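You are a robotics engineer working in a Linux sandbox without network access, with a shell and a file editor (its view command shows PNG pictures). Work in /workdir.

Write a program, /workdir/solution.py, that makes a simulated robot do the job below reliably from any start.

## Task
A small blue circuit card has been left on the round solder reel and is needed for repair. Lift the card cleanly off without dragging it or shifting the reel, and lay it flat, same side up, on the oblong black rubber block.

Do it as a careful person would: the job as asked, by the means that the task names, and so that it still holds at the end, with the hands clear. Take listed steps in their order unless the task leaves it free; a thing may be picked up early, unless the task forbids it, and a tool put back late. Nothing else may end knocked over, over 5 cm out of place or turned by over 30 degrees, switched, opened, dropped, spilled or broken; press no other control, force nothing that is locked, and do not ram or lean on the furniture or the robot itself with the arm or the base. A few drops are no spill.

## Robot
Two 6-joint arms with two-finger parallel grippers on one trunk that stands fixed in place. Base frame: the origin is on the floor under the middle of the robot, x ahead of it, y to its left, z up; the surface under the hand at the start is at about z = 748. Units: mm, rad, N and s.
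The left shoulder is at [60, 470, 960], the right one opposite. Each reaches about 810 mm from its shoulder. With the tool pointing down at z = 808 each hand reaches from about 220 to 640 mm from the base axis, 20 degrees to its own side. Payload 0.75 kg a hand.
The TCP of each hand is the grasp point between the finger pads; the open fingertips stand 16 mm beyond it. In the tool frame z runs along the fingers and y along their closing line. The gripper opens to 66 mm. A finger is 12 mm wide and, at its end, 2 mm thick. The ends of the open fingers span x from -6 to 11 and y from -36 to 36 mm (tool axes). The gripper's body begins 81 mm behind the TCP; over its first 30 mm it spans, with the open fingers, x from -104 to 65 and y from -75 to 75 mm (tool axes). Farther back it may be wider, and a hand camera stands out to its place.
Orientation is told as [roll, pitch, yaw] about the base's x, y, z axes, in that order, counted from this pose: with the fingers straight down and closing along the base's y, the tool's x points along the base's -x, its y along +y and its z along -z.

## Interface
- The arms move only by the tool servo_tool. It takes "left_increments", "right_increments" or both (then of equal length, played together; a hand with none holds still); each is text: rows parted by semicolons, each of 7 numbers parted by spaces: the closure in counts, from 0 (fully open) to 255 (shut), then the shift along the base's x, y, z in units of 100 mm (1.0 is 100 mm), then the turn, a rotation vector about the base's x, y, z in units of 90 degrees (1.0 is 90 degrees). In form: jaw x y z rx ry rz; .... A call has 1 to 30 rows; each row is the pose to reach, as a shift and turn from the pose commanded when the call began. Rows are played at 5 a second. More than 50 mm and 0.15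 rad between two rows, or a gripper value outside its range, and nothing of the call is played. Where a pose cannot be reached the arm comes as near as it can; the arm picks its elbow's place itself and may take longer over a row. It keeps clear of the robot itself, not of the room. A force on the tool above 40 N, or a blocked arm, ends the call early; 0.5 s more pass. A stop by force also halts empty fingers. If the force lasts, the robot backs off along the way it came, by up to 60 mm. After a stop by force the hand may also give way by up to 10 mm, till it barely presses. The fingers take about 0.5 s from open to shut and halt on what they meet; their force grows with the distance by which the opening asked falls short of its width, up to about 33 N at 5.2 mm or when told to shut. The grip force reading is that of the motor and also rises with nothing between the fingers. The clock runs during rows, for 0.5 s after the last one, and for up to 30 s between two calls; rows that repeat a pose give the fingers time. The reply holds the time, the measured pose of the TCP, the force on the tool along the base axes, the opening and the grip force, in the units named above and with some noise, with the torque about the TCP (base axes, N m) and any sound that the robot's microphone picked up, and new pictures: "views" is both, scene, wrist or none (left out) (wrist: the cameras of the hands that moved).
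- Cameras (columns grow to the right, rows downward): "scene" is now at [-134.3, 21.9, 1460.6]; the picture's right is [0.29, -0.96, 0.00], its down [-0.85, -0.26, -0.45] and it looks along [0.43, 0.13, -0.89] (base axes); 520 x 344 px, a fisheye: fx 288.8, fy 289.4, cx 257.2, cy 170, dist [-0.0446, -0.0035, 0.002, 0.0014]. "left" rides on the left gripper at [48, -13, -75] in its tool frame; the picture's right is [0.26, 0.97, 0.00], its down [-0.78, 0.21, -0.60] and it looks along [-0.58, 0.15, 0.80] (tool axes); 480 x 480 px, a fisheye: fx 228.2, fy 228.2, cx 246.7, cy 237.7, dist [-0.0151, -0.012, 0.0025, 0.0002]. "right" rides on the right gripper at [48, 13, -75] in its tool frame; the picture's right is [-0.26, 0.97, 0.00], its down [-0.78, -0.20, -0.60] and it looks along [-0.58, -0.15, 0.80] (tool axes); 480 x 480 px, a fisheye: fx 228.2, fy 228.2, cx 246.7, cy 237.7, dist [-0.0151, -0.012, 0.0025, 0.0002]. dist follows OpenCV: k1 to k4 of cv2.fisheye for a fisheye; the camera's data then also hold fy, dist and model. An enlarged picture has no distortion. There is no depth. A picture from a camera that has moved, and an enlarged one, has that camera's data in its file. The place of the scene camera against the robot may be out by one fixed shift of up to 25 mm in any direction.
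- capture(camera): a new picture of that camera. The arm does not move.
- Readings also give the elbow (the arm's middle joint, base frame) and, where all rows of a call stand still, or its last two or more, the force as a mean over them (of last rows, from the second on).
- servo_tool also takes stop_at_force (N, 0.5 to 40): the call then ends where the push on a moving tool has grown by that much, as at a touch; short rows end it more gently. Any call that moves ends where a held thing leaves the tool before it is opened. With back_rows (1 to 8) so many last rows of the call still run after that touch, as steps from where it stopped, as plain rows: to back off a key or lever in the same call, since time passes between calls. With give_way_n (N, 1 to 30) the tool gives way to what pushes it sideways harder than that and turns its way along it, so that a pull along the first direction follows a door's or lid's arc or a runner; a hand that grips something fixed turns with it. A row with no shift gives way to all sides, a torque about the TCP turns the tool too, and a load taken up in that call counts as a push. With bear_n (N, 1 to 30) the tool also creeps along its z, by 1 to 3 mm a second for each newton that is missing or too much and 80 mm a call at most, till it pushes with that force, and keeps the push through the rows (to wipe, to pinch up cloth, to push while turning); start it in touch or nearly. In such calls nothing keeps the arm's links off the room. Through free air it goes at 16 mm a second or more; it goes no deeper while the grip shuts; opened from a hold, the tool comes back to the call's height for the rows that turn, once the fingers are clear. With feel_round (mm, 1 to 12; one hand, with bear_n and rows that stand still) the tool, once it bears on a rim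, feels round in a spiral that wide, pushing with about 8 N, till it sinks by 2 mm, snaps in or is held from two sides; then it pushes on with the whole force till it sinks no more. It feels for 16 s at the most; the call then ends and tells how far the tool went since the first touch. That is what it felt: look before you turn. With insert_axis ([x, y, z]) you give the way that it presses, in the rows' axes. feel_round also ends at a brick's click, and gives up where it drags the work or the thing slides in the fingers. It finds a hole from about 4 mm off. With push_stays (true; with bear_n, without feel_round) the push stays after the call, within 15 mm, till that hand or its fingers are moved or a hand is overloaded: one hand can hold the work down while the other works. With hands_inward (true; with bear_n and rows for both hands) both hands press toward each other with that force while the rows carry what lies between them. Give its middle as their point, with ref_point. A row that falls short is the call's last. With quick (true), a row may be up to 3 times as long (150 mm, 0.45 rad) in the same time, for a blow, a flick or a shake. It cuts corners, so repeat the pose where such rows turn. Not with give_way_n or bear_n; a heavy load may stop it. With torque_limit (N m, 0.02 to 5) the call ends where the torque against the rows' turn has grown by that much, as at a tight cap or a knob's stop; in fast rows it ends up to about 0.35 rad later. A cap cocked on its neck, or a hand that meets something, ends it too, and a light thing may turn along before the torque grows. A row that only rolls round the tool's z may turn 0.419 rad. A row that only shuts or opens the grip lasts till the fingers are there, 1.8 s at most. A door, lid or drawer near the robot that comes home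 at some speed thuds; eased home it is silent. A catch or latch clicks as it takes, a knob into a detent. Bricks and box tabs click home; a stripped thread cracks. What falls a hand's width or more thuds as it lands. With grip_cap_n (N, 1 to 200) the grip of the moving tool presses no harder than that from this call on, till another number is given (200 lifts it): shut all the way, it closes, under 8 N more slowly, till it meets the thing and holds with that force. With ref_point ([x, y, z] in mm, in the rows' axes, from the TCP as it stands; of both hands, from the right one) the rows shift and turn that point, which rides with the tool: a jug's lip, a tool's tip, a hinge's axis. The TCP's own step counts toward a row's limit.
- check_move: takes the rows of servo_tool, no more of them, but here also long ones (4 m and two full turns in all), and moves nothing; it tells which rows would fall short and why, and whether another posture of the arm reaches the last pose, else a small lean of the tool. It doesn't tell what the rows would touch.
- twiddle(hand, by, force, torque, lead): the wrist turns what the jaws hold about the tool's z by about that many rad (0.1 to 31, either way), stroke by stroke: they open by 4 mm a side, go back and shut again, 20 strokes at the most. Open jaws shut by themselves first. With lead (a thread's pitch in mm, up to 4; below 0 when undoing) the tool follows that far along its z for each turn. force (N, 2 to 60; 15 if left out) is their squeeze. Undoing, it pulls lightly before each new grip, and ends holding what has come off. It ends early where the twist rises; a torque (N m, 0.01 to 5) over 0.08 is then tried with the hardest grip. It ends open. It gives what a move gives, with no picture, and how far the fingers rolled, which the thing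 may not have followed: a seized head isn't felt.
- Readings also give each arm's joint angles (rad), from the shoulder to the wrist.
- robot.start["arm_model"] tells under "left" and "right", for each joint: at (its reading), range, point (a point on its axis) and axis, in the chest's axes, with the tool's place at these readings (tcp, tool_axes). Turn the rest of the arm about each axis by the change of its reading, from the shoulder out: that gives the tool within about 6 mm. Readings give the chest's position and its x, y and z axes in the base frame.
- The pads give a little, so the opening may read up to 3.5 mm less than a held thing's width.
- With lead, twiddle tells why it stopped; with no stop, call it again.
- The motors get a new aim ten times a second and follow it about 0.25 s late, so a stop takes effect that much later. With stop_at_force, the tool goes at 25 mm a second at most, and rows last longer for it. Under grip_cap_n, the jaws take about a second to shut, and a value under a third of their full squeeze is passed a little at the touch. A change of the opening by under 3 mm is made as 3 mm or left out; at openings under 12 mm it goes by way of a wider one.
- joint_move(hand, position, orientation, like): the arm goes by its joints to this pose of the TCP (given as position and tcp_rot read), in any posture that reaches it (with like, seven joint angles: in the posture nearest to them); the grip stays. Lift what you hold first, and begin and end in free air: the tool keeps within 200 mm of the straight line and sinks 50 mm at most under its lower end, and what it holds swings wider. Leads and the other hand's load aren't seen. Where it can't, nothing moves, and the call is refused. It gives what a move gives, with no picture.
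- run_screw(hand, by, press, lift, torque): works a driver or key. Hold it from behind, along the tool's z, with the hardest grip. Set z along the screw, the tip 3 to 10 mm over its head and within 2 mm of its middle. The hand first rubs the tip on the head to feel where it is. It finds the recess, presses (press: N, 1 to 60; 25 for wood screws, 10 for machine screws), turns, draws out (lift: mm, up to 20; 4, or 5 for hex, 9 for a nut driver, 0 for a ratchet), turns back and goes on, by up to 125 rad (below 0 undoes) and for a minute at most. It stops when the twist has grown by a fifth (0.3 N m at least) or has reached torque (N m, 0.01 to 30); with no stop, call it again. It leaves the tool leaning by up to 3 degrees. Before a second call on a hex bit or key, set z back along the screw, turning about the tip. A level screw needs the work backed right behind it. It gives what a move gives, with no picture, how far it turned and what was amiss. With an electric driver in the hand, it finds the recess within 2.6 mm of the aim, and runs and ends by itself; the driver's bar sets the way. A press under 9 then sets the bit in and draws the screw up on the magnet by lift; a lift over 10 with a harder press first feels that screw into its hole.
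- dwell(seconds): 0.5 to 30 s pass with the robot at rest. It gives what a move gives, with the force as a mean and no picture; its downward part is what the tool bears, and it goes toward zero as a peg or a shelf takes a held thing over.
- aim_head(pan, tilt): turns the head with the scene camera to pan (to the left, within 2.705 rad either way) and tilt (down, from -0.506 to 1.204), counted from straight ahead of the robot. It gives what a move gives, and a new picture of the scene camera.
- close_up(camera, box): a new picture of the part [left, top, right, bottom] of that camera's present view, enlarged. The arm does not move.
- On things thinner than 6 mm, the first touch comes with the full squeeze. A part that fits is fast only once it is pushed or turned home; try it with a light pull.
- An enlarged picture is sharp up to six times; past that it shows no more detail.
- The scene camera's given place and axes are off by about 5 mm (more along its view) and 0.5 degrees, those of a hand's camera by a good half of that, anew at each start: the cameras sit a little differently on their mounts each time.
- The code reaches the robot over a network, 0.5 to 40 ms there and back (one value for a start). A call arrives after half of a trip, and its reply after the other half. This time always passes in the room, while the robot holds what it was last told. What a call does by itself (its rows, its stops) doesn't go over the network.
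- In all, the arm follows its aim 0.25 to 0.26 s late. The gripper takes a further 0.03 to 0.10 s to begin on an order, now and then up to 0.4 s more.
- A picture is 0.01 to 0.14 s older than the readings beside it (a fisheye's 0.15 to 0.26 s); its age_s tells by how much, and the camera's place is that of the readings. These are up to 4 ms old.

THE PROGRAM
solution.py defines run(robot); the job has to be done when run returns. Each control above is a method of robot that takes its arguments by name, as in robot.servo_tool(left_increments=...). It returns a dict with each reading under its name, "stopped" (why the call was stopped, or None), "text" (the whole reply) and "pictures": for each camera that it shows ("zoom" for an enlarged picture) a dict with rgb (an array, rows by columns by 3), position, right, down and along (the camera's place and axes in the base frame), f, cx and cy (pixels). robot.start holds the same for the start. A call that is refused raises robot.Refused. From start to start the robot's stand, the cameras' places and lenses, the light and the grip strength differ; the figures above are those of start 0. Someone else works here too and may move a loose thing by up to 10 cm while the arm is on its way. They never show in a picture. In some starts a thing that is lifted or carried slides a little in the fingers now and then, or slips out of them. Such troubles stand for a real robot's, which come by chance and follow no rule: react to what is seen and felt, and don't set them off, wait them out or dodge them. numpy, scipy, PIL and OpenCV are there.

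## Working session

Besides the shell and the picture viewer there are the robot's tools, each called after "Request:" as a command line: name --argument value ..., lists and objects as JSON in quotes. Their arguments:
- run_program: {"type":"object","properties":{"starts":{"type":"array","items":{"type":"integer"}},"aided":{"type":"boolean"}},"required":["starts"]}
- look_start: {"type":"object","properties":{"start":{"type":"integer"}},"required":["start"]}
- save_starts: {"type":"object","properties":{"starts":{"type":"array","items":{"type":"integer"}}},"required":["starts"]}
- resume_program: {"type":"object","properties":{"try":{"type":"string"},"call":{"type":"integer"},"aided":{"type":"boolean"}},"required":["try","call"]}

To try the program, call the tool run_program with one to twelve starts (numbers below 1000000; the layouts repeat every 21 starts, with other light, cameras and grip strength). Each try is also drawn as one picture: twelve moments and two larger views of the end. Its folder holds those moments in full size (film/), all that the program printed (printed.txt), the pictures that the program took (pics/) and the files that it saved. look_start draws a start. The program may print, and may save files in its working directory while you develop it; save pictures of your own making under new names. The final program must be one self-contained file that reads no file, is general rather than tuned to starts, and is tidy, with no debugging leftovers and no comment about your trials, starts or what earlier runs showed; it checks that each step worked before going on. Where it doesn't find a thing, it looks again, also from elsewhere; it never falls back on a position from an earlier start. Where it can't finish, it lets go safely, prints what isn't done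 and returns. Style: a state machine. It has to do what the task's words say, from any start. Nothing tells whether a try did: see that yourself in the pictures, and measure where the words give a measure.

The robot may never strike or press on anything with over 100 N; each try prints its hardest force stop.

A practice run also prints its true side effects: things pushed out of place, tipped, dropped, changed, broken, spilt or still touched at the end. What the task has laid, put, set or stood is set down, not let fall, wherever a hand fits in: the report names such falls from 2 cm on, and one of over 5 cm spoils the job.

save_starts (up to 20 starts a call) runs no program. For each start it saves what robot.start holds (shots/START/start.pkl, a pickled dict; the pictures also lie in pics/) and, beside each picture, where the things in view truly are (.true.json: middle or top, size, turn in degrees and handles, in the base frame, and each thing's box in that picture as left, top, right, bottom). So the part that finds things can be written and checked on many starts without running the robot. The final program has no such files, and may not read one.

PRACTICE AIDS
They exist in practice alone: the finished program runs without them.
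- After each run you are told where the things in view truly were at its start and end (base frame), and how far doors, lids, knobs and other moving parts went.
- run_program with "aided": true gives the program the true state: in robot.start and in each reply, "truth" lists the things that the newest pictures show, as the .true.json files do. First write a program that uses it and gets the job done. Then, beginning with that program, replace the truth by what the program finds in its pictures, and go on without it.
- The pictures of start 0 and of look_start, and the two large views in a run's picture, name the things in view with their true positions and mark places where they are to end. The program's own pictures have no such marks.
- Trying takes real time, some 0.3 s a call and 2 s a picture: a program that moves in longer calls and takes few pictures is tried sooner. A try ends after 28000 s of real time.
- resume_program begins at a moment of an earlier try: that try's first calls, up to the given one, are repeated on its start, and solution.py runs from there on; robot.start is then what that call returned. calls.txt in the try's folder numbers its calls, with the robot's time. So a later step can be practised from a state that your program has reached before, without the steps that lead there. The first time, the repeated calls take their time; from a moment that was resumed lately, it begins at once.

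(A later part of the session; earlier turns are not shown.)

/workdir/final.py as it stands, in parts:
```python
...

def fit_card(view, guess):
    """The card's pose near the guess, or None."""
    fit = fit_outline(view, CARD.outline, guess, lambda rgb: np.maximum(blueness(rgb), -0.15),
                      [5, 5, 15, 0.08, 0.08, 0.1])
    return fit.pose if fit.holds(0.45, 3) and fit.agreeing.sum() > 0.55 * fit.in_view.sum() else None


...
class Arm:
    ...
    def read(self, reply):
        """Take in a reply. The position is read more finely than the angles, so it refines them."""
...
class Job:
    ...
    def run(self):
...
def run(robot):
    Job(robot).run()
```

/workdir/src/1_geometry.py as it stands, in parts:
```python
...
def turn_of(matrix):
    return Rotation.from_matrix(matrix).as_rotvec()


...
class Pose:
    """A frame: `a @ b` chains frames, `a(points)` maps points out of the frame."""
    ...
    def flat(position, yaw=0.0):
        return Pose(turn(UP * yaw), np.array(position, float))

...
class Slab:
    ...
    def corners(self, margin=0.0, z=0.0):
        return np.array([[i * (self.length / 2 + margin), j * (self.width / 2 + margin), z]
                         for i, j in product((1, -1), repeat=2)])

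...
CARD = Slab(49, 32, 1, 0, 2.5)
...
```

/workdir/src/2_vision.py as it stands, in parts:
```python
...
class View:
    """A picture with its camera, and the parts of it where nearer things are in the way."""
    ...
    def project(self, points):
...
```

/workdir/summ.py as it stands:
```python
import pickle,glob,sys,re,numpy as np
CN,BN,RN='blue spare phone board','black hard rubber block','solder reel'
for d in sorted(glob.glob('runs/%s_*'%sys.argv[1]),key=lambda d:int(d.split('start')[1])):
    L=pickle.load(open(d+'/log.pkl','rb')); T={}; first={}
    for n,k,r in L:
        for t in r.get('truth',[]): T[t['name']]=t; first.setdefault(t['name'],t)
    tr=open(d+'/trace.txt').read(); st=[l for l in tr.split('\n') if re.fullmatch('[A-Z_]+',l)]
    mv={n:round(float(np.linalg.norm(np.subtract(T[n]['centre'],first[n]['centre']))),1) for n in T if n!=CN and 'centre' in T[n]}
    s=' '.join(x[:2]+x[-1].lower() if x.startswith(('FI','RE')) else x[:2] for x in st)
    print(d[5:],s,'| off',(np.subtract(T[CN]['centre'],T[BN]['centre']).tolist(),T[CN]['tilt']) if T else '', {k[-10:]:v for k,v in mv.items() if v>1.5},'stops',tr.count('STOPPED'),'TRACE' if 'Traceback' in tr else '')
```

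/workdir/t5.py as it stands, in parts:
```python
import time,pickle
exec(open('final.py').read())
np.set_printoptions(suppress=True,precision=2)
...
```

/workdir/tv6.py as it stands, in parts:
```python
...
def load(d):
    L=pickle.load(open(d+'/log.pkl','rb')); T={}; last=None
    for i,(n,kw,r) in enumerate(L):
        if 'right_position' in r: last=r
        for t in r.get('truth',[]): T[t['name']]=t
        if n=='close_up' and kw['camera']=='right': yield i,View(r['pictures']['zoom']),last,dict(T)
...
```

```bash
cd /workdir && python3 summ.py 021; cut -c1-230 runs/021_start46/trace.txt | grep -v "nudge\|level" | head -150
```

```text
021_start40 SU FId ME AP GR LI FIk CA LO REe VE REt | off  {} stops 0 
021_start41 SU FId FId ME REr FId ME AP GR LI REr FId ME AP GR LI FIk CA LO REe VE REt | off  {} stops 1 
021_start42 SU FId ME AP GR LI FIk CA LO REe VE REt | off  {} stops 0 
021_start43 SU FId ME AP GR LI FIk CA LO REe VE REt | off  {} stops 0 
021_start44 SU FId ME AP GR LI FIk CA LO REe VE REt | off  {} stops 0 
021_start45 SU FId ME AP GR LI FIk CA LO REe VE REt | off  {} stops 0 
021_start46 SU FId ME AP GR LI FIk CA LO REe REr FId ME VE REr FId ME AP REr FId ME AP REr FId ME AP REr FId ME AP REr FId ME AP GR LI FIk CA LO REe VE REt | off  {} stops 1 
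021_start47 SU FId ME AP GR LI FIk REr FId ME AP GR LI REr FId ME AP GR LI FIk CA LO REe VE REt | off  {} stops 2 
021_start48 SU FId ME AP GR LI FIk CA LO REe VE REt | off  {} stops 0 
021_start49 SU FId ME AP GR LI FIk REr FId ME AP GR LI FIk CA LO REe VE REt | off  {} stops 1 
021_start50 SU FId ME AP GR LI FIk CA LO REe VE REt | off  {} stops 0 
021_start51 SU FId ME AP GR LI FIk CA LO REe VE REt | off  {} stops 0 
SURVEY
   2 t=3.0 swing [ 336.4 -107.5 1105.9] sag [ -1 -26  -3   1   0   1]
  -> FIND_CARD card - block [363.1 132.6 765.0] y102.0 s0.0 q [0.92, 0.44, 0.79, -0.0, 1.96, 0.92] op 66.0 0.1 | 
FIND_CARD
   5 t=6.7 swing [425.0   9.9 985.1] sag [ -1 -27  -5   2   0   1]
  -> MEASURE card [428.2  24.2 769.8] y88.9 s1.8 block [363.1 132.6 765.0] y102.0 s0.0 q [0.83, 0.71, 0.8, 0.3, 1.32, 2.37] op 66.0 0.0 | 
MEASURE
   7 t=10.4 want [   3.6   28.4 -100.9] got [   2.1   28.3 -102.8] dq [  31  139   84   14 -238  -24] err [-2 -1 -4  1  0 -2] sag [ -1 -28  -6   2   0   0] op 66.0
   9 t=13.0 want [  3.1   1.8 -46.3] got [  3.4   0.8 -46.6] dq [ -7  74  17  36 -75 -92] err [ 2  1 -2 -4 -1  4] sag [  0 -27  -7   1  -1   1] op 66.0
      calibrated True [-1.3 -0.7  5.2]
  -> APPROACH card [428.7  30.3 776.1] y91.7 s0.0 block [323.7 117.7 749.7] y103.0 s0.0 q [0.85, 0.92, 0.91, 0.35, 1.01, 2.25] op 66.0 0.1 | 
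APPROACH
   14 t=16.9 jaws 42 moved [-0.4 -0.6  0.1] dq [ 1  0 -2 -5  6  5] op 41.9 
   15 t=19.2 want [ -1.1   5.2 -21.4] got [ -0.9   4.8 -20.4] dq [  -2   10   73   70 -120  -71] err [ 1  3 -2 -1  0 -1] sag [  0 -25  -8   1  -1   1] op 41.9
   17 t=21.8 want [ -0.7   3.0 -15.3] got [ -0.6   2.5 -17.9] dq [  8  46 -45 -22  15  15] err [ 1 -8  9  2 -7 -3] sag [  0 -31  -5   1  -3   0] op 41.9
   19 t=23.7 want [0.9 0.5 1.6] got [0.9 0.6 2.0] dq [ -7   0   0  27   0 -25] err [-1  0  2  5 -2 -7] sag [  0 -31  -5   3  -4  -2] op 41.9
   22 t=26.3 want [-0.6 -1.4 -9.5] got [-0.1 -2.0 -8.9] dq [  0   0  37  13 -46 -21] err [ 0  4 -4  4  3  2] sag [  0 -29  -6   4  -3  -1] op 41.9
   24 t=28.3 want [0.2 1.1 0.6] got [0.2 1.0 0.1] dq [ 0  0  0  6 -4  0] err [ 0  0 -1  1  1 -2] sag [  0 -29  -6   4  -2  -2] op 41.9
   26 t=30.2 want [-0.7 -0.5 -0.2] got [-1.1 -0.6 -0.4] dq [ 0  0  0  0  4 -3] err [ 0  1 -2 -4  1  2] sag [  0 -28  -7   3  -2  -1] op 41.9
  -> GRIP card [428.6  32.2 776.0] y92.0 s0.0 block [323.7 117.7 749.7] y103.0 s0.0 q [0.85, 0.98, 0.97, 0.43, 0.87, 2.16] op 41.9 0.1 | 
     cornerB in card [20.3  0.1 -5.4] lean 30.2 yaxis [-0.0 -0.1] card in block [-107.0  -82.9   26.2]
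GRIP
   28 t=31.4 jaws 36 moved [ 0.4 -0.4  0.0] dq [ 0  0  0 -5  0  0] op 36.3 
   29 t=32.9 jaws 0 moved [-0.4  0.6  0.4] dq [ 0  0 -1  5  1 -4] op 31.4 
  -> LIFT card [428.7  31.8 776.0] y92.4 s0.8 block [323.7 117.7 749.7] y103.0 s0.0 q [0.85, 0.98, 0.97, 0.43, 0.87, 2.16] op 31.4 9.4 | 
     cornerB in card [20.9  0.1 -4.7] lean 30.9 yaxis [-0.2  0.0] card in block [-107.3  -83.0   26.3]
LIFT
   31 t=35.3 want [ 1.7  2.0 10.0] got [1.7 1.8 4.5] dq [  0 -16   0   0   0   0] err [  0 -11   4   2   3   0] sag [  0 -36  -5   4  -1  -1] op 31.4
   32 t=37.6 want [-1.7 -1.8 10.5] got [-0.6 -0.5 15.3] dq [  0 -20   1  -8  29  15] err [ 0  7  0 -1  4 -1] sag [  0 -31  -6   3   0  -1] op 31.4
  -> FIND_BLOCK card [429.7  33.0 795.2] y92.3 s0.7 block [323.7 117.7 749.7] y103.0 s0.0 q [0.85, 0.95, 0.96, 0.42, 0.89, 2.17] op 31.4 8.6 | 
     cornerB in card [21.0  0.0 -4.4] lean 31.4 yaxis [-0.2  0.3] card in block [-106.4  -84.2   45.5]
FIND_BLOCK
   34 t=40.8 want [-90.4   6.3   0.2] got [-89.0   7.1   1.4] dq [ 112 -149  299  102 -108 -184] err [ 2  0  4 -3  0  6] sag [  0 -31  -4   2   0   1] op 31.4
  -> CARRY card [343.3  40.9 796.4] y103.1 s0.5 block [328.0 121.8 755.6] y104.2 s0.0 q [0.96, 0.8, 1.26, 0.53, 0.79, 1.98] op 31.4 9.3 | 
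CARRY
   38 t=44.3 want [ -6.9  47.1 -19.9] got [ -7.2  46.1 -19.1] dq [  57  175 -279  -64   80  114] err [ 0  2  0  6 -7 -5] sag [  0 -30  -4   4  -2  -1] op 31.4
      both True card in block [-33.4   5.4  21.2] true  block [333.3 120.7 755.6] B [20.9  0.1 -4.6] slope 0.3
   40 t=47.2 want [-0.9 36.6 -8.2] got [-1.2 35.6 -8.7] dq [  33  178 -329  -55  121  119] err [ 2 -1  2 -4 -7  1] sag [  1 -31  -4   3  -4  -1] op 31.4
  -> LOWER card [336.1  86.9 777.8] y104.3 s0.3 block [333.3 120.7 755.6] y103.9 s0.0 q [1.05, 1.15, 0.65, 0.41, 1.0, 2.22] op 31.4 9.0 | 
LOWER
      both True card in block [ 2.8  2.2 11.5] true  block [337.6 120.2 756.5] B [21.0  0.1 -4.7] slope 0.5
   42 t=49.5 want [ 4.3  0.8 -0.1] got [5.0 1.5 1.2] dq [  0   0   0 -17 -17  22] err [ 0  2 -1 -1  5  2] sag [  1 -29  -4   3  -3   0] op 31.4
      both True card in block [ 3.7 -3.1 12.9] true  block [337.5 119.7 756.3] B [21.0  0.1 -4.6] slope 0.8
   44 t=51.9 want [-1.2 -2.1 -8.9] got [-1.4 -1.2 -6.5] dq [ 0 13  0  0  0  0] err [ 0 -1 10  0 -9 -1] sag [  1 -30  -1   3  -5   0] op 31.4
      both True card in block [ 2.1 -1.7  6.1] true  block [337.5 120.0 756.7] B [21.0  0.1 -4.6] slope 1.0
   46 t=54.4 want [-0.4 -0.7 -3.0] got [-0.3 -0.8 -5.1] dq [0 5 0 0 0 0] err [ 0 -5  3  2  1 -2] sag [  1 -33   0   3  -5  -1] op 31.4
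      both True card in block [ 1.8 -1.0  1.6] true  block [337.4 119.8 756.4] B [21.0  0.1 -4.4] slope 1.8
  -> RELEASE card [338.0 121.8 759.0] y102.8 s1.8 block [337.4 119.8 756.4] y103.5 s0.0 q [1.05, 1.17, 0.64, 0.39, 0.99, 2.24] op 31.4 8.9 | 
     cornerB in card [21.0  0.1 -4.4] lean 32.2 yaxis [-0.2 -0.3] card in block [ 1.8 -1.0  2.6]
RELEASE
   48 t=55.7 jaws 42 moved [-0.1 -0.0  0.1] dq [0 0 0 0 0 0] op 41.2 
   STOPPED servo_tool stopped in row 8 (right hand): the force on the tool passed its limit at 40 N (the readings are from after the stop); the commanded pose is now the measured one
RECOVER
   50 t=58.6 jaws 42 moved [ 0.0  0.0 -0.1] dq [0 0 0 0 0 0] op 41.2 
   51 t=61.3 want [-0.0 -0.0 40.0] got [ 1.5  1.7 41.9] dq [  0 -58 -19 -18  72  34] err [ 1 -1  4 -3  7  5] sag [  1 -34   1   2  -3   1] op 41.2
   52 t=62.5 jaws 66 moved [-0.8 -1.2  0.0] dq [ 0  2 -6 -4 13  5] op 66.0 
  -> FIND_CARD card [338.0 121.8 759.0] y102.8 s1.8 block [337.4 119.8 756.4] y103.5 s0.0 q [1.05, 1.1, 0.62, 0.37, 1.06, 2.27] op 66.0 0.1 | 
FIND_CARD
   53 t=63.6 swing [344.5  61.6 996.9] sag [  1 -27  -1   1  -2   2]
  -> MEASURE card [340.0 104.0 770.7] y101.1 s3.5 block [337.4 119.8 756.4] y103.5 s0.0 q [1.01, 0.68, 0.81, 0.22, 1.31, 2.56] op 66.0 0.1 | 
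MEASURE
   55 t=67.3 want [ -14.1   38.2 -106.4] got [ -15.5   36.0 -105.1] dq [  36  212  -38   62 -124 -202] err [ -1  17 -28   1  12   2] sag [  1 -15  -9   2   2   3] op 66.0
   57 t=70.1 want [  4.3   9.3 -66.1] got [  4.1   9.1 -74.5] dq [ -1 128 -24  21 -91 -55] err [  0 -16   5   0   4  -5] sag [  1 -27  -8   1   3   1] op 66.0
  -> VERIFY card [341.6 106.0 759.6] y102.4 s4.6 block [337.4 119.8 756.4] y103.5 s0.0 q [1.05, 1.02, 0.77, 0.3, 1.08, 2.31] op 66.0 0.0 | 
VERIFY
   61 t=73.0 want [3.3 0.2 4.8] got [ 1.0 -0.7  1.5] dq [ -7   3 -20   8  16 -32] err [-3 -5  0  2 -6 -2] sag [  0 -30  -7   2   1   1] op 66.0
   63 t=75.4 want [-19.1   9.6  18.1] got [-19.2   7.8  15.5] dq [ 38 -39  17 -15  -1  50] err [  2   1 -11  -2   3   6] sag [  1 -29 -11   1   2   2] op 66.0
  -> RECOVER card [340.5 109.2 767.4] y101.9 s16.3 block [337.8 119.1 756.4] y103.3 s0.0 q [1.08, 0.99, 0.78, 0.29, 1.09, 2.32] op 66.0 0.0 | 
RECOVER
   65 t=76.5 jaws 66 moved [-0.0  0.1  0.2] dq [0 0 0 0 0 0] op 66.0 
   66 t=79.2 want [-0.0 -0.0 40.0] got [ 0.3  0.1 39.6] dq [  0 -35 -66 -13  97  31] err [ 0 -4  7  2 -5 -5] sag [  0 -32  -9   2   1   1] op 66.0
   67 t=80.1 jaws 66 moved [0.1 0.1 0.4] dq [ 0  0 -1  0  0  0] op 66.0 
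  -> FIND_CARD card [340.5 109.2 767.4] y101.9 s16.3 block [337.8 119.1 756.4] y103.3 s0.0 q [1.08, 0.95, 0.7, 0.28, 1.2, 2.36] op 66.0 0.1 | 
FIND_CARD
   68 t=81.2 swing [345.0  62.3 999.0] sag [  0 -31  -5   2  -1   1]
  -> MEASURE card [343.4 108.6 775.1] y100.7 s2.7 block [337.8 119.1 756.4] y103.3 s0.0 q [1.01, 0.69, 0.79, 0.21, 1.32, 2.57] op 66.0 0.0 | 
MEASURE
   70 t=84.9 want [ -13.6   36.6 -104.1] got [ -15.4   37.2 -103.0] dq [  34  200  -23   62 -128 -198] err [-3  6 -9 -1  7 -2] sag [ -1 -26  -8   1   1   0] op 66.0
   72 t=87.6 want [  3.9   8.0 -67.1] got [  3.7   6.7 -68.3] dq [ -2 122 -11  22 -95 -63] err [ 1  2 -6 -1  0 -2] sag [  0 -25 -10   1   1   0] op 66.0
  -> APPROACH card [340.7 107.7 766.1] y102.3 s19.4 block [337.8 119.1 756.4] y103.3 s0.0 q [1.05, 1.0, 0.77, 0.3, 1.09, 2.31] op 66.0 0.0 | 
APPROACH
   75 t=91.4 jaws 42 moved [0.5 0.1 1.6] dq [ 0  1 -8 -4  7 -3] op 41.9 
RECOVER
   76 t=92.3 jaws 42 moved [0.1 0.1 0.3] dq [-1  0 -1  2  1  0] op 41.9 
   77 t=95.0 want [-0.0 -0.0 40.0] got [ 0.2 -2.6 35.5] dq [  0 -37 -63 -13  96  31] err [  2   3 -18   1   8   9] sag [  0 -24 -15   1   4   2] op 41.9
   78 t=96.1 jaws 66 moved [0.0 0.1 0.4] dq [ 0  0 -2  0  1  0] op 66.0 
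  -> FIND_CARD card [340.7 107.7 766.1] y102.3 s19.4 block [337.8 119.1 756.4] y103.3 s0.0 q [1.04, 0.96, 0.72, 0.28, 1.19, 2.33] op 66.0 0.0 | 
FIND_CARD
   79 t=97.2 swing [345.2  62.8 996.8] sag [  0 -25 -12   2   3   2]
  -> MEASURE card [342.0 107.8 782.7] y100.5 s1.9 block [337.8 119.1 756.4] y103.3 s0.0 q [1.01, 0.69, 0.79, 0.21, 1.32, 2.57] op 66.0 0.1 | 
MEASURE
   81 t=100.8 want [-15.0  35.5 -94.3] got [-16.8  34.4 -94.2] dq [  35  184  -26   61 -114 -188] err [-1  5 -9 -1 -2 -3] sag [ -1 -22 -15   2   3   1] op 66.0
   83 t=103.6 want [  5.2  10.4 -72.9] got [  5.6  10.8 -72.8] dq [  -1  132   -9   24 -114  -76] err [ 0 -2  5  2 -2 -5] sag [ -1 -23 -13   2   2   0] op 66.0
  -> APPROACH card [341.0 107.6 766.3] y102.3 s19.7 block [337.8 119.1 756.4] y103.3 s0.0 q [1.05, 1.0, 0.76, 0.29, 1.09, 2.31] op 66.0 0.1 | 
APPROACH
   86 t=107.4 jaws 42 moved [1.0 1.3 2.9] dq [ 0  0 -9  0  3 -4] op 42.2 
RECOVER
   87 t=108.3 jaws 42 moved [-0.0 -0.0  0.1] dq [0 0 0 0 0 0] op 42.2 
   88 t=111.0 want [-0.0 -0.0 40.0] got [ 0.5  0.8 41.6] dq [  0 -35 -67 -13  98  32] err [  0  -6  18   1 -12   2] sag [ -1 -28  -8   2  -1   0] op 42.2
   89 t=112.1 jaws 66 moved [0.2 0.1 0.1] dq [ 0  0  0  0 -1  0] op 66.0 
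  -> FIND_CARD card [341.0 107.6 766.3] y102.3 s19.7 block [337.8 119.1 756.4] y103.3 s0.0 q [1.05, 0.98, 0.66, 0.28, 1.2, 2.34] op 66.0 0.0 | 
FIND_CARD
   90 t=113.2 swing [345.3  62.4 997.0] sag [  0 -28  -6   2  -1   1]
  -> MEASURE card [339.6 109.2 772.7] y101.2 s2.8 block [337.8 119.1 756.4] y103.3 s0.0 q [1.01, 0.69, 0.79, 0.21, 1.32, 2.56] op 66.0 0.1 | 
MEASURE
   92 t=116.9 want [ -17.7   37.3 -104.6] got [ -17.6   36.2 -105.2] dq [  41  193  -10   62 -137 -202] err [ 2  3 -8 -3  3  4] sag [  0 -26  -9   1   0   2] op 66.0
   94 t=119.6 want [  5.7   9.4 -61.4] got [  6.5   9.9 -64.3] dq [ -2 123 -32  18 -82 -50] err [  1 -11  13   1  -5  -8] sag [  1 -34  -5   1  -2   0] op 66.0
   96 t=121.7 want [ 6.0 -3.1 -9.3] got [ 5.4 -2.0 -8.2] dq [-12  12   9   8 -18 -31] err [-2  2 -1 -1  4  2] sag [  0 -32  -5   1   0   0] op 66.0
  -> APPROACH card [341.1 107.8 766.6] y102.6 s23.8 block [337.8 119.1 756.4] y103.3 s0.0 q [1.04, 1.02, 0.76, 0.3, 1.08, 2.28] op 66.0 0.0 | 
APPROACH
   99 t=125.5 jaws 42 moved [ 0.3 -0.2  0.1] dq [-1  0  0  0  0 -2] op 42.2 
RECOVER
   100 t=126.4 jaws 42 moved [0.0 0.0 0.1] dq [0 0 0 0 0 0] op 42.2 
   101 t=129.1 want [-0.0 -0.0 40.0] got [-0.6 -1.4 40.0] dq [  0 -41 -54 -13  91  31] err [ 0  5 -8  2 -1  3] sag [  0 -29  -8   1  -1   1] op 42.2
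   102 t=130.2 jaws 66 moved [-0.3 -0.2  0.3] dq [ 0  0 -1  0  3  0] op 66.0 
  -> FIND_CARD card [341.1 107.8 766.6] y102.6 s23.8 block [337.8 119.1 756.4] y103.3 s0.0 q [1.04, 0.98, 0.71, 0.29, 1.17, 2.31] op 66.0 0.0 | 
FIND_CARD
   103 t=131.3 swing [345.6  62.6 997.2] sag [  0 -32  -4   2  -2   2]
  -> MEASURE card [341.0 109.0 777.4] y100.8 s2.2 block [337.8 119.1 756.4] y103.3 s0.0 q [1.01, 0.69, 0.79, 0.21, 1.32, 2.56] op 66.0 0.0 | 
MEASURE
   105 t=135.0 want [ -16.7   36.7 -100.2] got [-15.7  37.7 -98.2] dq [  38  190  -18   62 -126 -191] err [ 1 -2 10  1 -4 -2] sag [  0 -34  -1   2  -3   2] op 66.0
   107 t=137.7 want [  4.6   8.2 -69.5] got [  5.7   7.0 -66.4] dq [  -3  125   -9   23 -100  -65] err [ 4  5  1 -3 -8  1] sag [  1 -30   0   1  -5   2] op 66.0
  -> APPROACH card [340.9 107.5 766.9] y102.4 s20.3 block [337.8 119.1 756.4] y103.3 s0.0 q [1.04, 1.0, 0.75, 0.3, 1.1, 2.31] op 66.0 0.1 | 
APPROACH
   110 t=141.5 jaws 42 moved [0.9 1.0 0.9] dq [ 1  0 -3 -4 -4  0] op 41.9 
RECOVER
   111 t=142.4 jaws 42 moved [-0.0  0.1  0.2] dq [0 0 0 0 0 0] op 41.9 
   112 t=145.2 want [-0.0 -0.0 40.0] got [-1.3  1.5 41.7] dq [  0 -34 -68 -13  98  32] err [-3 -4 14  1 -9 -8] sag [  0 -33   4   1  -8  -1] op 41.9
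   113 t=146.3 jaws 66 moved [0.4 0.5 0.3] dq [ 0 -2  3  0 -6 -2] op 66.0 
  -> FIND_CARD card [340.9 107.5 766.9] y102.4 s20.3 block [337.8 119.1 756.4] y103.3 s0.0 q [1.05, 0.97, 0.67, 0.28, 1.2, 2.35] op 66.0 0.0 | 
FIND_CARD
   114 t=147.3 swing [345.1  61.5 995.9] sag [  0 -24  -1   1  -3   1]
  -> MEASURE card [341.1 107.5 781.1] y100.4 s2.1 block [337.8 119.1 756.4] y103.3 s0.0 q [1.01, 0.68, 0.82, 0.21, 1.3, 2.56] op 66.0 0.1 | 
MEASURE
   116 t=151.0 want [-15.7  36.5 -95.3] got [ -17.3   35.7 -100.2] dq [  38  194  -41   56 -104 -180] err [ -2  -1 -13  -1   7   0] sag [  0 -24  -5   0  -1   1] op 66.0
   118 t=153.8 want [  5.7  10.6 -66.0] got [  5.1   8.8 -69.2] dq [ -2 129 -27  23 -96 -72] err [ 0 -2 -4  2 -3 -7] sag [  0 -26  -6   1  -2  -1] op 66.0
  -> APPROACH card [337.2 119.7 759.4] y102.6 s1.9 block [337.8 119.1 756.4] y103.3 s0.0 q [1.05, 1.0, 0.77, 0.29, 1.09, 2.31] op 66.0 0.0 | 
APPROACH
   121 t=157.3 jaws 42 moved [1.3 2.0 2.3] dq [ 1 -1 -4 -3 -7  0] op 42.2 
   122 t=159.6 want [  5.2   4.7 -27.5] got [  4.4   3.9 -29.9] dq [-19  50  10  77 -76 -76] err [-1 -1 -5  2  3  0] sag [  0 -27  -8   1  -1  -1] op 42.2
   124 t=161.9 want [  0.2   1.3 -12.0] got [  0.5   0.0 -16.1] dq [ -5   2  48  45 -70 -53] err [ 2 -6 -2 -4  2  9] sag [  0 -31  -8   0   0   2] op 42.2
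   126 t=164.1 want [-0.9  1.7  3.8] got [-1.7  0.1  1.0] dq [  0   0 -11   7  12   0] err [ 0  0 -9  0  3 -2] sag [  0 -31 -11   0   1   1] op 42.2
   128 t=166.2 want [0.8 1.9 2.7] got [1.5 3.6 5.9] dq [ 0  0 -7  2  0 -3] err [ 0  0 11  1 -5 -1] sag [  0 -31  -8   0  -1   1] op 42.2
   130 t=168.4 want [-0.7 -1.7 -2.1] got [-0.3 -0.9  0.2] dq [  6   0   0 -30   5  22] err [ 0 -1  9  3 -7 -5] sag [  0 -32  -5   1  -3  -1] op 42.2
   133 t=170.8 want [  0.4  -0.5 -11.9] got [ -0.1  -0.8 -13.1] dq [ -6   6  38  37 -53 -39] err [-1 -1 -1  2  0  3] sag [  0 -32  -5   2  -3   0] op 42.2
  -> GRIP card [335.7 121.4 759.2] y103.0 s1.3 block [337.8 119.1 756.4] y103.3 s0.0 q [1.03, 1.07, 0.84, 0.42, 0.91, 2.16] op 42.2 0.1 | 
     cornerB in card [-0.0 -0.6 -2.1] lean 31.6 yaxis [0.1 0.8] card in block [2.7 1.5 2.8]
GRIP
   135 t=171.9 jaws 36 moved [-0.0 -0.1  0.1] dq [0 0 0 0 0 7] op 36.3 
   136 t=173.2 jaws 0 moved [ 0.1 -0.4 -0.1] dq [ 0  1 -2 -5  4  0] op 31.4 
```

```bash
cd /workdir && cat shot.py tv.py | head -80; python3 - <<'E'
import pickle
L=pickle.load(open('runs/021_start46/log.pkl','rb'))
print([(i,n) for i,(n,k,r) in enumerate(L) if r.get('pictures')][:60])
print(L[49][2]['text'][:900])
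E
```

```text
import pickle,sys,cv2,numpy as np
ims=[]; size=int(sys.argv[1]); cols=int(sys.argv[2])
for a in sys.argv[3:]:
    d,i=a.split(':'); L=pickle.load(open('runs/'+d+'/log.pkl','rb'))
    for i in i.split(','):
        j=int(i)
        while not L[j][2].get('pictures'): j+=1
        im=list(L[j][2]['pictures'].values())[0]['rgb'][...,::-1]; s=size/max(im.shape[:2]); im=cv2.resize(im,None,fx=s,fy=s,interpolation=cv2.INTER_AREA if s<1 else cv2.INTER_CUBIC)
        c=np.zeros((size,size,3),np.uint8); c[:im.shape[0],:im.shape[1]]=im[:size,:size]; cv2.putText(c,'%s:%d'%(d,j),(3,14),0,0.45,(0,255,255),1); ims.append(c)
while len(ims)%cols: ims.append(np.zeros_like(ims[0]))
cv2.imwrite('v/a.png',np.vstack([np.hstack(ims[i:i+cols]) for i in range(0,len(ims),cols)]))
import pickle,glob,time,sys
exec(open('src/1_geometry.py').read()); exec(open('src/2_vision.py').read())
def finger_pieces(o): return [finger_points(o,s,(h,h+10),1.) for s in (1,-1) for h in range(-1,69,10)]
np.set_printoptions(suppress=True,linewidth=200,precision=2)
CN,BN,RN='blue spare phone board','black hard rubber block','solder reel'
def tool_pose(r,hand='right'): return Pose(Rotation.from_euler('xyz',r[hand+'_tcp_rot']).as_matrix()@np.diag([-1.,1,-1]),np.array(r[hand+'_position'],float))
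if __name__=='__main__':
  for d in sorted(glob.glob('runs/00[67]_*')):
    log={l[0]:l for l in pickle.load(open(d+'/log.pkl','rb'))}
    s=d[9:].ljust(8); t0=time.time()
    l=log['hoverzoom']; v=View(l[3]['pictures']['zoom']); T=tool_pose(log['hover'][3]); C=np.array(l[4][CN]['centre']); B=np.array(l[4][BN]['centre'])+[0,0,4]
    f=find_fingers(v,T); mount=v.pose.inv()@f; s+='fing %s t%.1f '%((T.inv()@f).p,time.time()-t0)
    for tag in ('hover','near'):
        v=View(log[tag+'zoom'][3]['pictures']['zoom'])
        for p in finger_pieces(66): v.hide((v.pose@mount)(p))
        t0=time.time(); c=find_card(v,C,70).facing(Y); t1=time.time(); r=find_reel(v,c)
        s+='| reel %s t%.1f %.1f'%(None if r is None else c.inv()(r)[:2],t1-t0,time.time()-t1)
    for tag in ('hover','survey'):
        v=View(log[tag][3]['pictures']['right'])
        for p in finger_pieces(66): v.hide((v.pose@mount)(p))
        t0=time.time(); c=find_card(v,C,120); b=find_block(v,B,120)
        s+='| %s %s t%.1f'%(None if c is None else np.round(c.p-C),None if b is None else np.round(b.p-B),time.time()-t0)
    print(s)
[(0, 'start'), (3, 'aim_head'), (4, 'close_up'), (6, 'close_up'), (8, 'close_up'), (10, 'close_up'), (11, 'close_up'), (12, 'capture'), (13, 'close_up'), (16, 'close_up'), (18, 'close_up'), (20, 'close_up'), (21, 'close_up'), (23, 'close_up'), (25, 'close_up'), (27, 'close_up'), (30, 'close_up'), (33, 'close_up'), (35, 'close_up'), (36, 'capture'), (37, 'close_up'), (39, 'close_up'), (41, 'close_up'), (43, 'close_up'), (45, 'close_up'), (47, 'close_up'), (54, 'close_up'), (56, 'close_up'), (58, 'close_up'), (59, 'capture'), (60, 'close_up'), (62, 'close_up'), (64, 'close_up'), (69, 'close_up'), (71, 'close_up'), (73, 'close_up'), (74, 'capture'), (80, 'close_up'), (82, 'close_up'),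 (84, 'close_up'), (85, 'capture'), (91, 'close_up'), (93, 'close_up'), (95, 'close_up'), (97, 'close_up'), (98, 'capture'), (104, 'close_up'), (106, 'close_up'), (108, 'close_up'), (109, 'capture'), (115, 'close_up'), (117, 'close_up'), (119, 'close_up'), (120, 'capture'), (123, 'close_up'), (125, 'close_up'), (127, 'close_up'), (129, 'close_up'), (131, 'close_up'), (132, 'close_up')]
t: 57.7
left_position: [333.1, 252.0, 1121.6]
left_tcp_rot: [0.0, 0.002, -0.002]
left_force: [-2.5, 2.5, -4.2]
left_torque: [-0.29, -0.32, -0.02]
left_opening: 66.0
left_grasp_force: 0.2
left_joint angles: [0.674, -0.012, 0.0, 1.381, 0.002, 1.775, 0.672]
left_elbow: [104.1, 434.9, 1260.8]
right_position: [337.1, 136.4, 784.1]
right_tcp_rot: [0.021, 0.503, -1.346]
right_force: [5.1, 9.2, -0.3]
right_torque: [-0.17, 0.27, 0.06]
right_opening: 41.2
right_grasp_force: 0.1
right_joint angles: [1.047, 1.152, 0.0, 0.649, 0.387, 0.979, 2.238]
right_elbow: [208.9, -212.0, 1027.0]
right joints allow a turn about the tool's z of: [0.698, -5.236]
chest position: [0.1, -0.1, 960.0]
chest axes: [[1.0, 0.0, 0.0], [0.0, 1.0, 0.0], [0.0, 0.0, 1.0]]
head pan, tilt: [0.0, 0.85]
stops so far: 1, the hardest at 40 N
stopped in row 8 (right hand): the force on the tool passed its limit at 40 N (the readings a
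```

```bash
cd /workdir && python3 shot.py 480 3 021_start46:54,56,58,62,64,73
```

```text
(no output)
```

View /workdir/v/a.png

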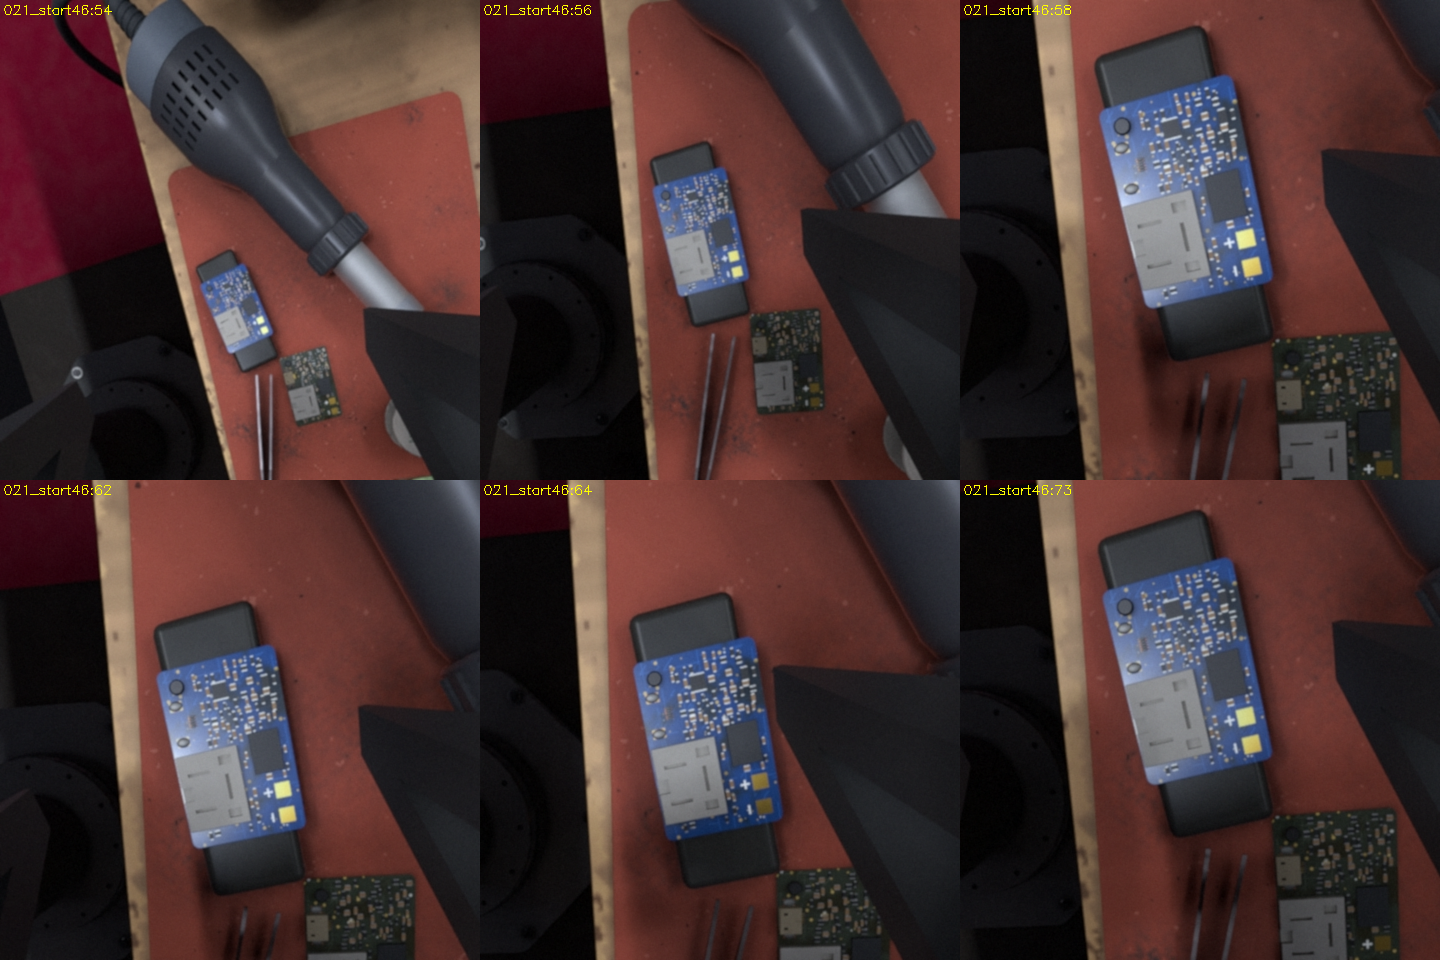

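```bash
cd /workdir && cat > replay.py <<'E'
"""Replay a logged run through the current source (as long as the calls agree) and collect fit_card inputs."""
import pickle,sys,copy,numpy as np,cv2
def replay(d, src='final.py', hook=None, upto=None):
    G={}
    exec(open(src).read(),G)
    L=pickle.load(open('runs/'+d+'/log.pkl','rb'))
    class End(Exception): pass
    class R:
        class Refused(Exception): pass
        start=L[0][2]; i=0
        def __getattr__(s,name):
            def call(**kw):
                s.i+=1
                if s.i>=len(L) or L[s.i][0]!=name or (upto and s.i>upto): raise End
                return L[s.i][2]
            return call
    r=R(); r.i=0
    if hook: hook(G,r)
    try: G['Job'](r).run()
    except End: pass
    return G,r,L
def collect(d,src='final.py'):
    out=[]
    def hook(G,r):
        f=G['fit_card']
        def g(view,guess):
            import inspect
            res=f(view,guess)
            st=[x.function for x in inspect.stack()[1:8]]
            out.append(dict(run=d,i=r.i,rgb=view.rgb.astype(np.uint8),R=view.pose.R,p=view.pose.p,focal=view.focal,centre=view.centre,fisheye=view.fisheye,hidden=view.hidden.copy(),gR=guess.R,gp=guess.p,res=None if res is None else (res.R,res.p),stack=st))
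            return res
        G['fit_card']=g
    G,r,L=replay(d,src,hook)
    return out,r.i,len(L)
if __name__=='__main__':
    import glob,multiprocessing as mp
    ds=[d[5:] for p in sys.argv[2:] for d in sorted(glob.glob('runs/%s*'%p))]
    with mp.Pool(8) as P: res=P.map(collect,ds)
    for d,(o,i,n) in zip(ds,res): print(d,len(o),i,n)
    pickle.dump([x for o,_,_ in res for x in o],open(sys.argv[1],'wb'))
E
nproc; cp final.py final_021.py; time python3 replay.py fits021.pkl 021_
```

```text
2
The card lies flat on the block.
FIND_BLOCK was halted: stopped in row 9 (right hand): the held thing left the tool; the commanded pose is now the measured one
LIFT was halted: stopped in row 6 (right hand): the held thing left the tool; the commanded pose is now the measured one
The card lies flat on the block.
The card lies flat on the block.
The card lies flat on the block.
The card lies flat on the block.
The card lies flat on the block.
The card lies flat on the block.
The card lies flat on the block.
LIFT was halted: stopped in row 8 (right hand): the held thing left the tool; the commanded pose is now the measured one
The card lies flat on the block.
The card lies flat on the block.
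FIND_BLOCK was halted: stopped in row 10 (right hand): the held thing left the tool; the commanded pose is now the measured one
The card lies flat on the block.
RELEASE was halted: stopped in row 8 (right hand): the force on the tool passed its limit at 40 N (the readings are from after the stop); the commanded pose is now the measured one
APPROACH was halted: the pose is out of reach
APPROACH was halted: the pose is out of reach
APPROACH was halted: the pose is out of reach
APPROACH was halted: the pose is out of reach
The card lies flat on the block.
021_start40 16 47 48
021_start41 42 102 103
021_start42 19 51 52
021_start43 20 51 52
021_start44 17 47 48
021_start45 20 54 55
021_start46 58 162 163
021_start47 39 107 108
021_start48 16 47 48
021_start49 31 78 79
021_start50 17 47 48
021_start51 18 49 50
real	0m53.131s
user	1m36.087s
sys	0m2.372s
```

```bash
cd /workdir && cat src/exp3.py; cat > fv.py <<'E'
import pickle,sys
exec(open('src/1_geometry.py').read()); exec(open('src/2_vision.py').read())
np.set_printoptions(suppress=True,linewidth=200,precision=1)
def mk(e):
    v=View.__new__(View); v.rgb=e['rgb'].astype(np.float32); v.pose=Pose(e['R'],e['p']); v.focal=e['focal']; v.centre=e['centre']; v.fisheye=e['fisheye']; v.hidden=e['hidden'].copy(); return v
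def draw(e,poses,size=480,label=''):
    v=mk(e); im=v.rgb[...,::-1].astype(np.uint8).copy(); s=size/im.shape[0]; im=cv2.resize(im,None,fx=s,fy=s)
    for P,c in zip(poses,[(0,255,255),(0,255,0),(255,0,255),(255,255,255)]):
        if P is None: continue
        px=(v.project(P(CARD.corners()[[0,1,3,2]]))+.5)*s-.5
        cv2.polylines(im,[np.round(px*8).astype(np.int32)],True,c,1,cv2.LINE_AA,3)
    cv2.putText(im,'%s:%d %s'%(e['run'],e['i'],label),(3,14),0,0.45,(0,255,255),1)
    c=np.zeros((size,size,3),np.uint8); c[:im.shape[0],:im.shape[1]]=im[:size,:size]
    return c
def sheet(ims,cols):
    while len(ims)%cols: ims.append(np.zeros_like(ims[0]))
    cv2.imwrite('v/a.png',np.vstack([np.hstack(ims[i:i+cols]) for i in range(0,len(ims),cols)]))
def G(e): return Pose(e['gR'],e['gp'])
def RES(e): return None if e['res'] is None else Pose(*e['res'])
E
python3 - <<'E'
exec(open('fv.py').read())
F=[e for e in pickle.load(open('fits021.pkl','rb')) if e['run']=='021_start46' and 54<=e['i']<=74]
for e in F: print(e['i'],e['stack'][:3],G(e).p,np.degrees(G(e).slope).round(1),None if RES(e) is None else (RES(e).p,np.degrees(turn_of(RES(e).R@Pose.flat([0,0,0],RES(e).yaw).R.T))))
sheet([draw(e,[G(e),RES(e)]) for e in F[1:7]],3)
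E
```

```text
def drive(job, state, until):
    job.visits = Counter({State.VERIFY: 3, State.SURVEY: job.visits[State.SURVEY]})
    while state not in until:
        job.visits[state] += 1
        if job.visits[state] > 4 or state is State.VERIFY: return State.GIVE_UP
        try: state = getattr(job, state.name.lower())()
        except (Halted, job.robot.Refused) as reason:
            say('HALT', reason); state = State.RECOVER
    return state
def snap(): return {n: np.array(t['centre']) for n, t in TRUTH.items() if 'centre' in t}
def run(robot):
    CN = 'blue spare phone board'
    rng = np.random.default_rng(int(abs(robot.start['right_position'][0] * 1000 + robot.start['left_position'][1] * 10)))
    res = []
    try:
        job = Job(Spy(robot)); hand = job.hand
        st = drive(job, State.SURVEY, (State.CARRY, State.GIVE_UP))
        home = Pose.flat(job.reel + [-7, 8, 16], job.card.yaw - 0.2); goal = job.goal
        so = goal(80); so.p[2] = home.p[2]
        P = [home, so, goal(35).moved(UP * 20), goal().moved(UP * 13)]
        for k in range(5):
            u = rng.uniform(0.45, 2.4) if k < 4 else rng.uniform(0.05, 0.5); i = int(u); w = P[i].way_to(P[i + 1]) * (u - i); at = P[i].moved(w[:3], w[3:])
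            hand.go(hand.within_reach(hand.tool_for(at.moved(UP * (home.p[2] - at.p[2])) @ job.hold)), 15)
            hand.go(hand.within_reach(hand.tool_for(at @ job.hold)), 15)
            job.see_held(at(CARD.corners(22)))
            if not job.holding(): res.append('lost on the way'); break
            hand.set_jaws(40); hand.look(job.card(CARD.corners(50))); t = dict(TRUTH[CN]); before = snap(); n0 = len(LOG); t0 = hand.reply['t']
            say('DROP', k, 'u %.2f' % u, t)
            st = drive(job, State.RECOVER, (State.FIND_BLOCK, State.GIVE_UP))
            hand.look(); after = snap()
            res.append('drop %d u%.1f call %d at %s y%s t%s -> %s %ds moved %s' % (k, u, n0 - 1, (t['centre'] - before['solder reel'] * [1, 1, 0]), t['yaw'], t['tilt'], st.name, hand.reply['t'] - t0,
                {n[-12:]: round(float(np.linalg.norm(after[n] - before[n]))) for n in before if n != CN and np.linalg.norm(after[n] - before[n]) > 2.5}))
            if st is State.GIVE_UP: break
    except Exception:
        say(traceback.format_exc()); print(traceback.format_exc()[-600:])
    finally:
        open('res.txt', 'w').write('\n'.join(res) + '\n')
        open('trace.txt', 'w').write('\n'.join(LINES) + '\n')
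        pickle.dump(LOG, open('log.pkl', 'wb'))
54 ['<genexpr>', '<genexpr>', 'find_card'] [341. 102. 787.] 0.0 (array([340. , 104. , 770.7]), array([-3.3,  1.3, -0.1]))
56 ['see_card', 'measure', 'run'] [340.  104.  770.7] 3.5 (array([340.5, 106.1, 761. ]), array([-2.9,  4.2, -0.1]))
58 ['see_card', 'measure', 'run'] [340.5 106.1 761. ] 5.1 (array([341.6, 106. , 759.6]), array([2.5, 3.9, 0.1]))
60 ['verify', 'run', 'replay'] [341.6 106.  759.6] 4.6 (array([340.8, 107.3, 763.9]), array([-4.9, 15.9, -0.2]))
62 ['verify', 'run', 'replay'] [340.8 107.3 763.9] 16.6 (array([341. , 108.2, 766.8]), array([-6.8, 20.3, -0.4]))
64 ['verify', 'run', 'replay'] [341.  108.2 766.8] 21.4 (array([340.5, 109.2, 767.4]), array([-8.8, 13.7, -0.8]))
69 ['<genexpr>', '<genexpr>', 'find_card'] [345.  105.6 799. ] 0.0 (array([343.4, 108.6, 775.1]), array([-2.5,  1.1, -0. ]))
71 ['see_card', 'measure', 'run'] [343.4 108.6 775.1] 2.7 (array([340.8, 106.4, 764.5]), array([-5.6, 11.3, -0.3]))
73 ['see_card', 'measure', 'run'] [340.8 106.4 764.5] 12.6 (array([340.7, 107.7, 766.1]), array([-9.6, 16.8, -0.9]))
```

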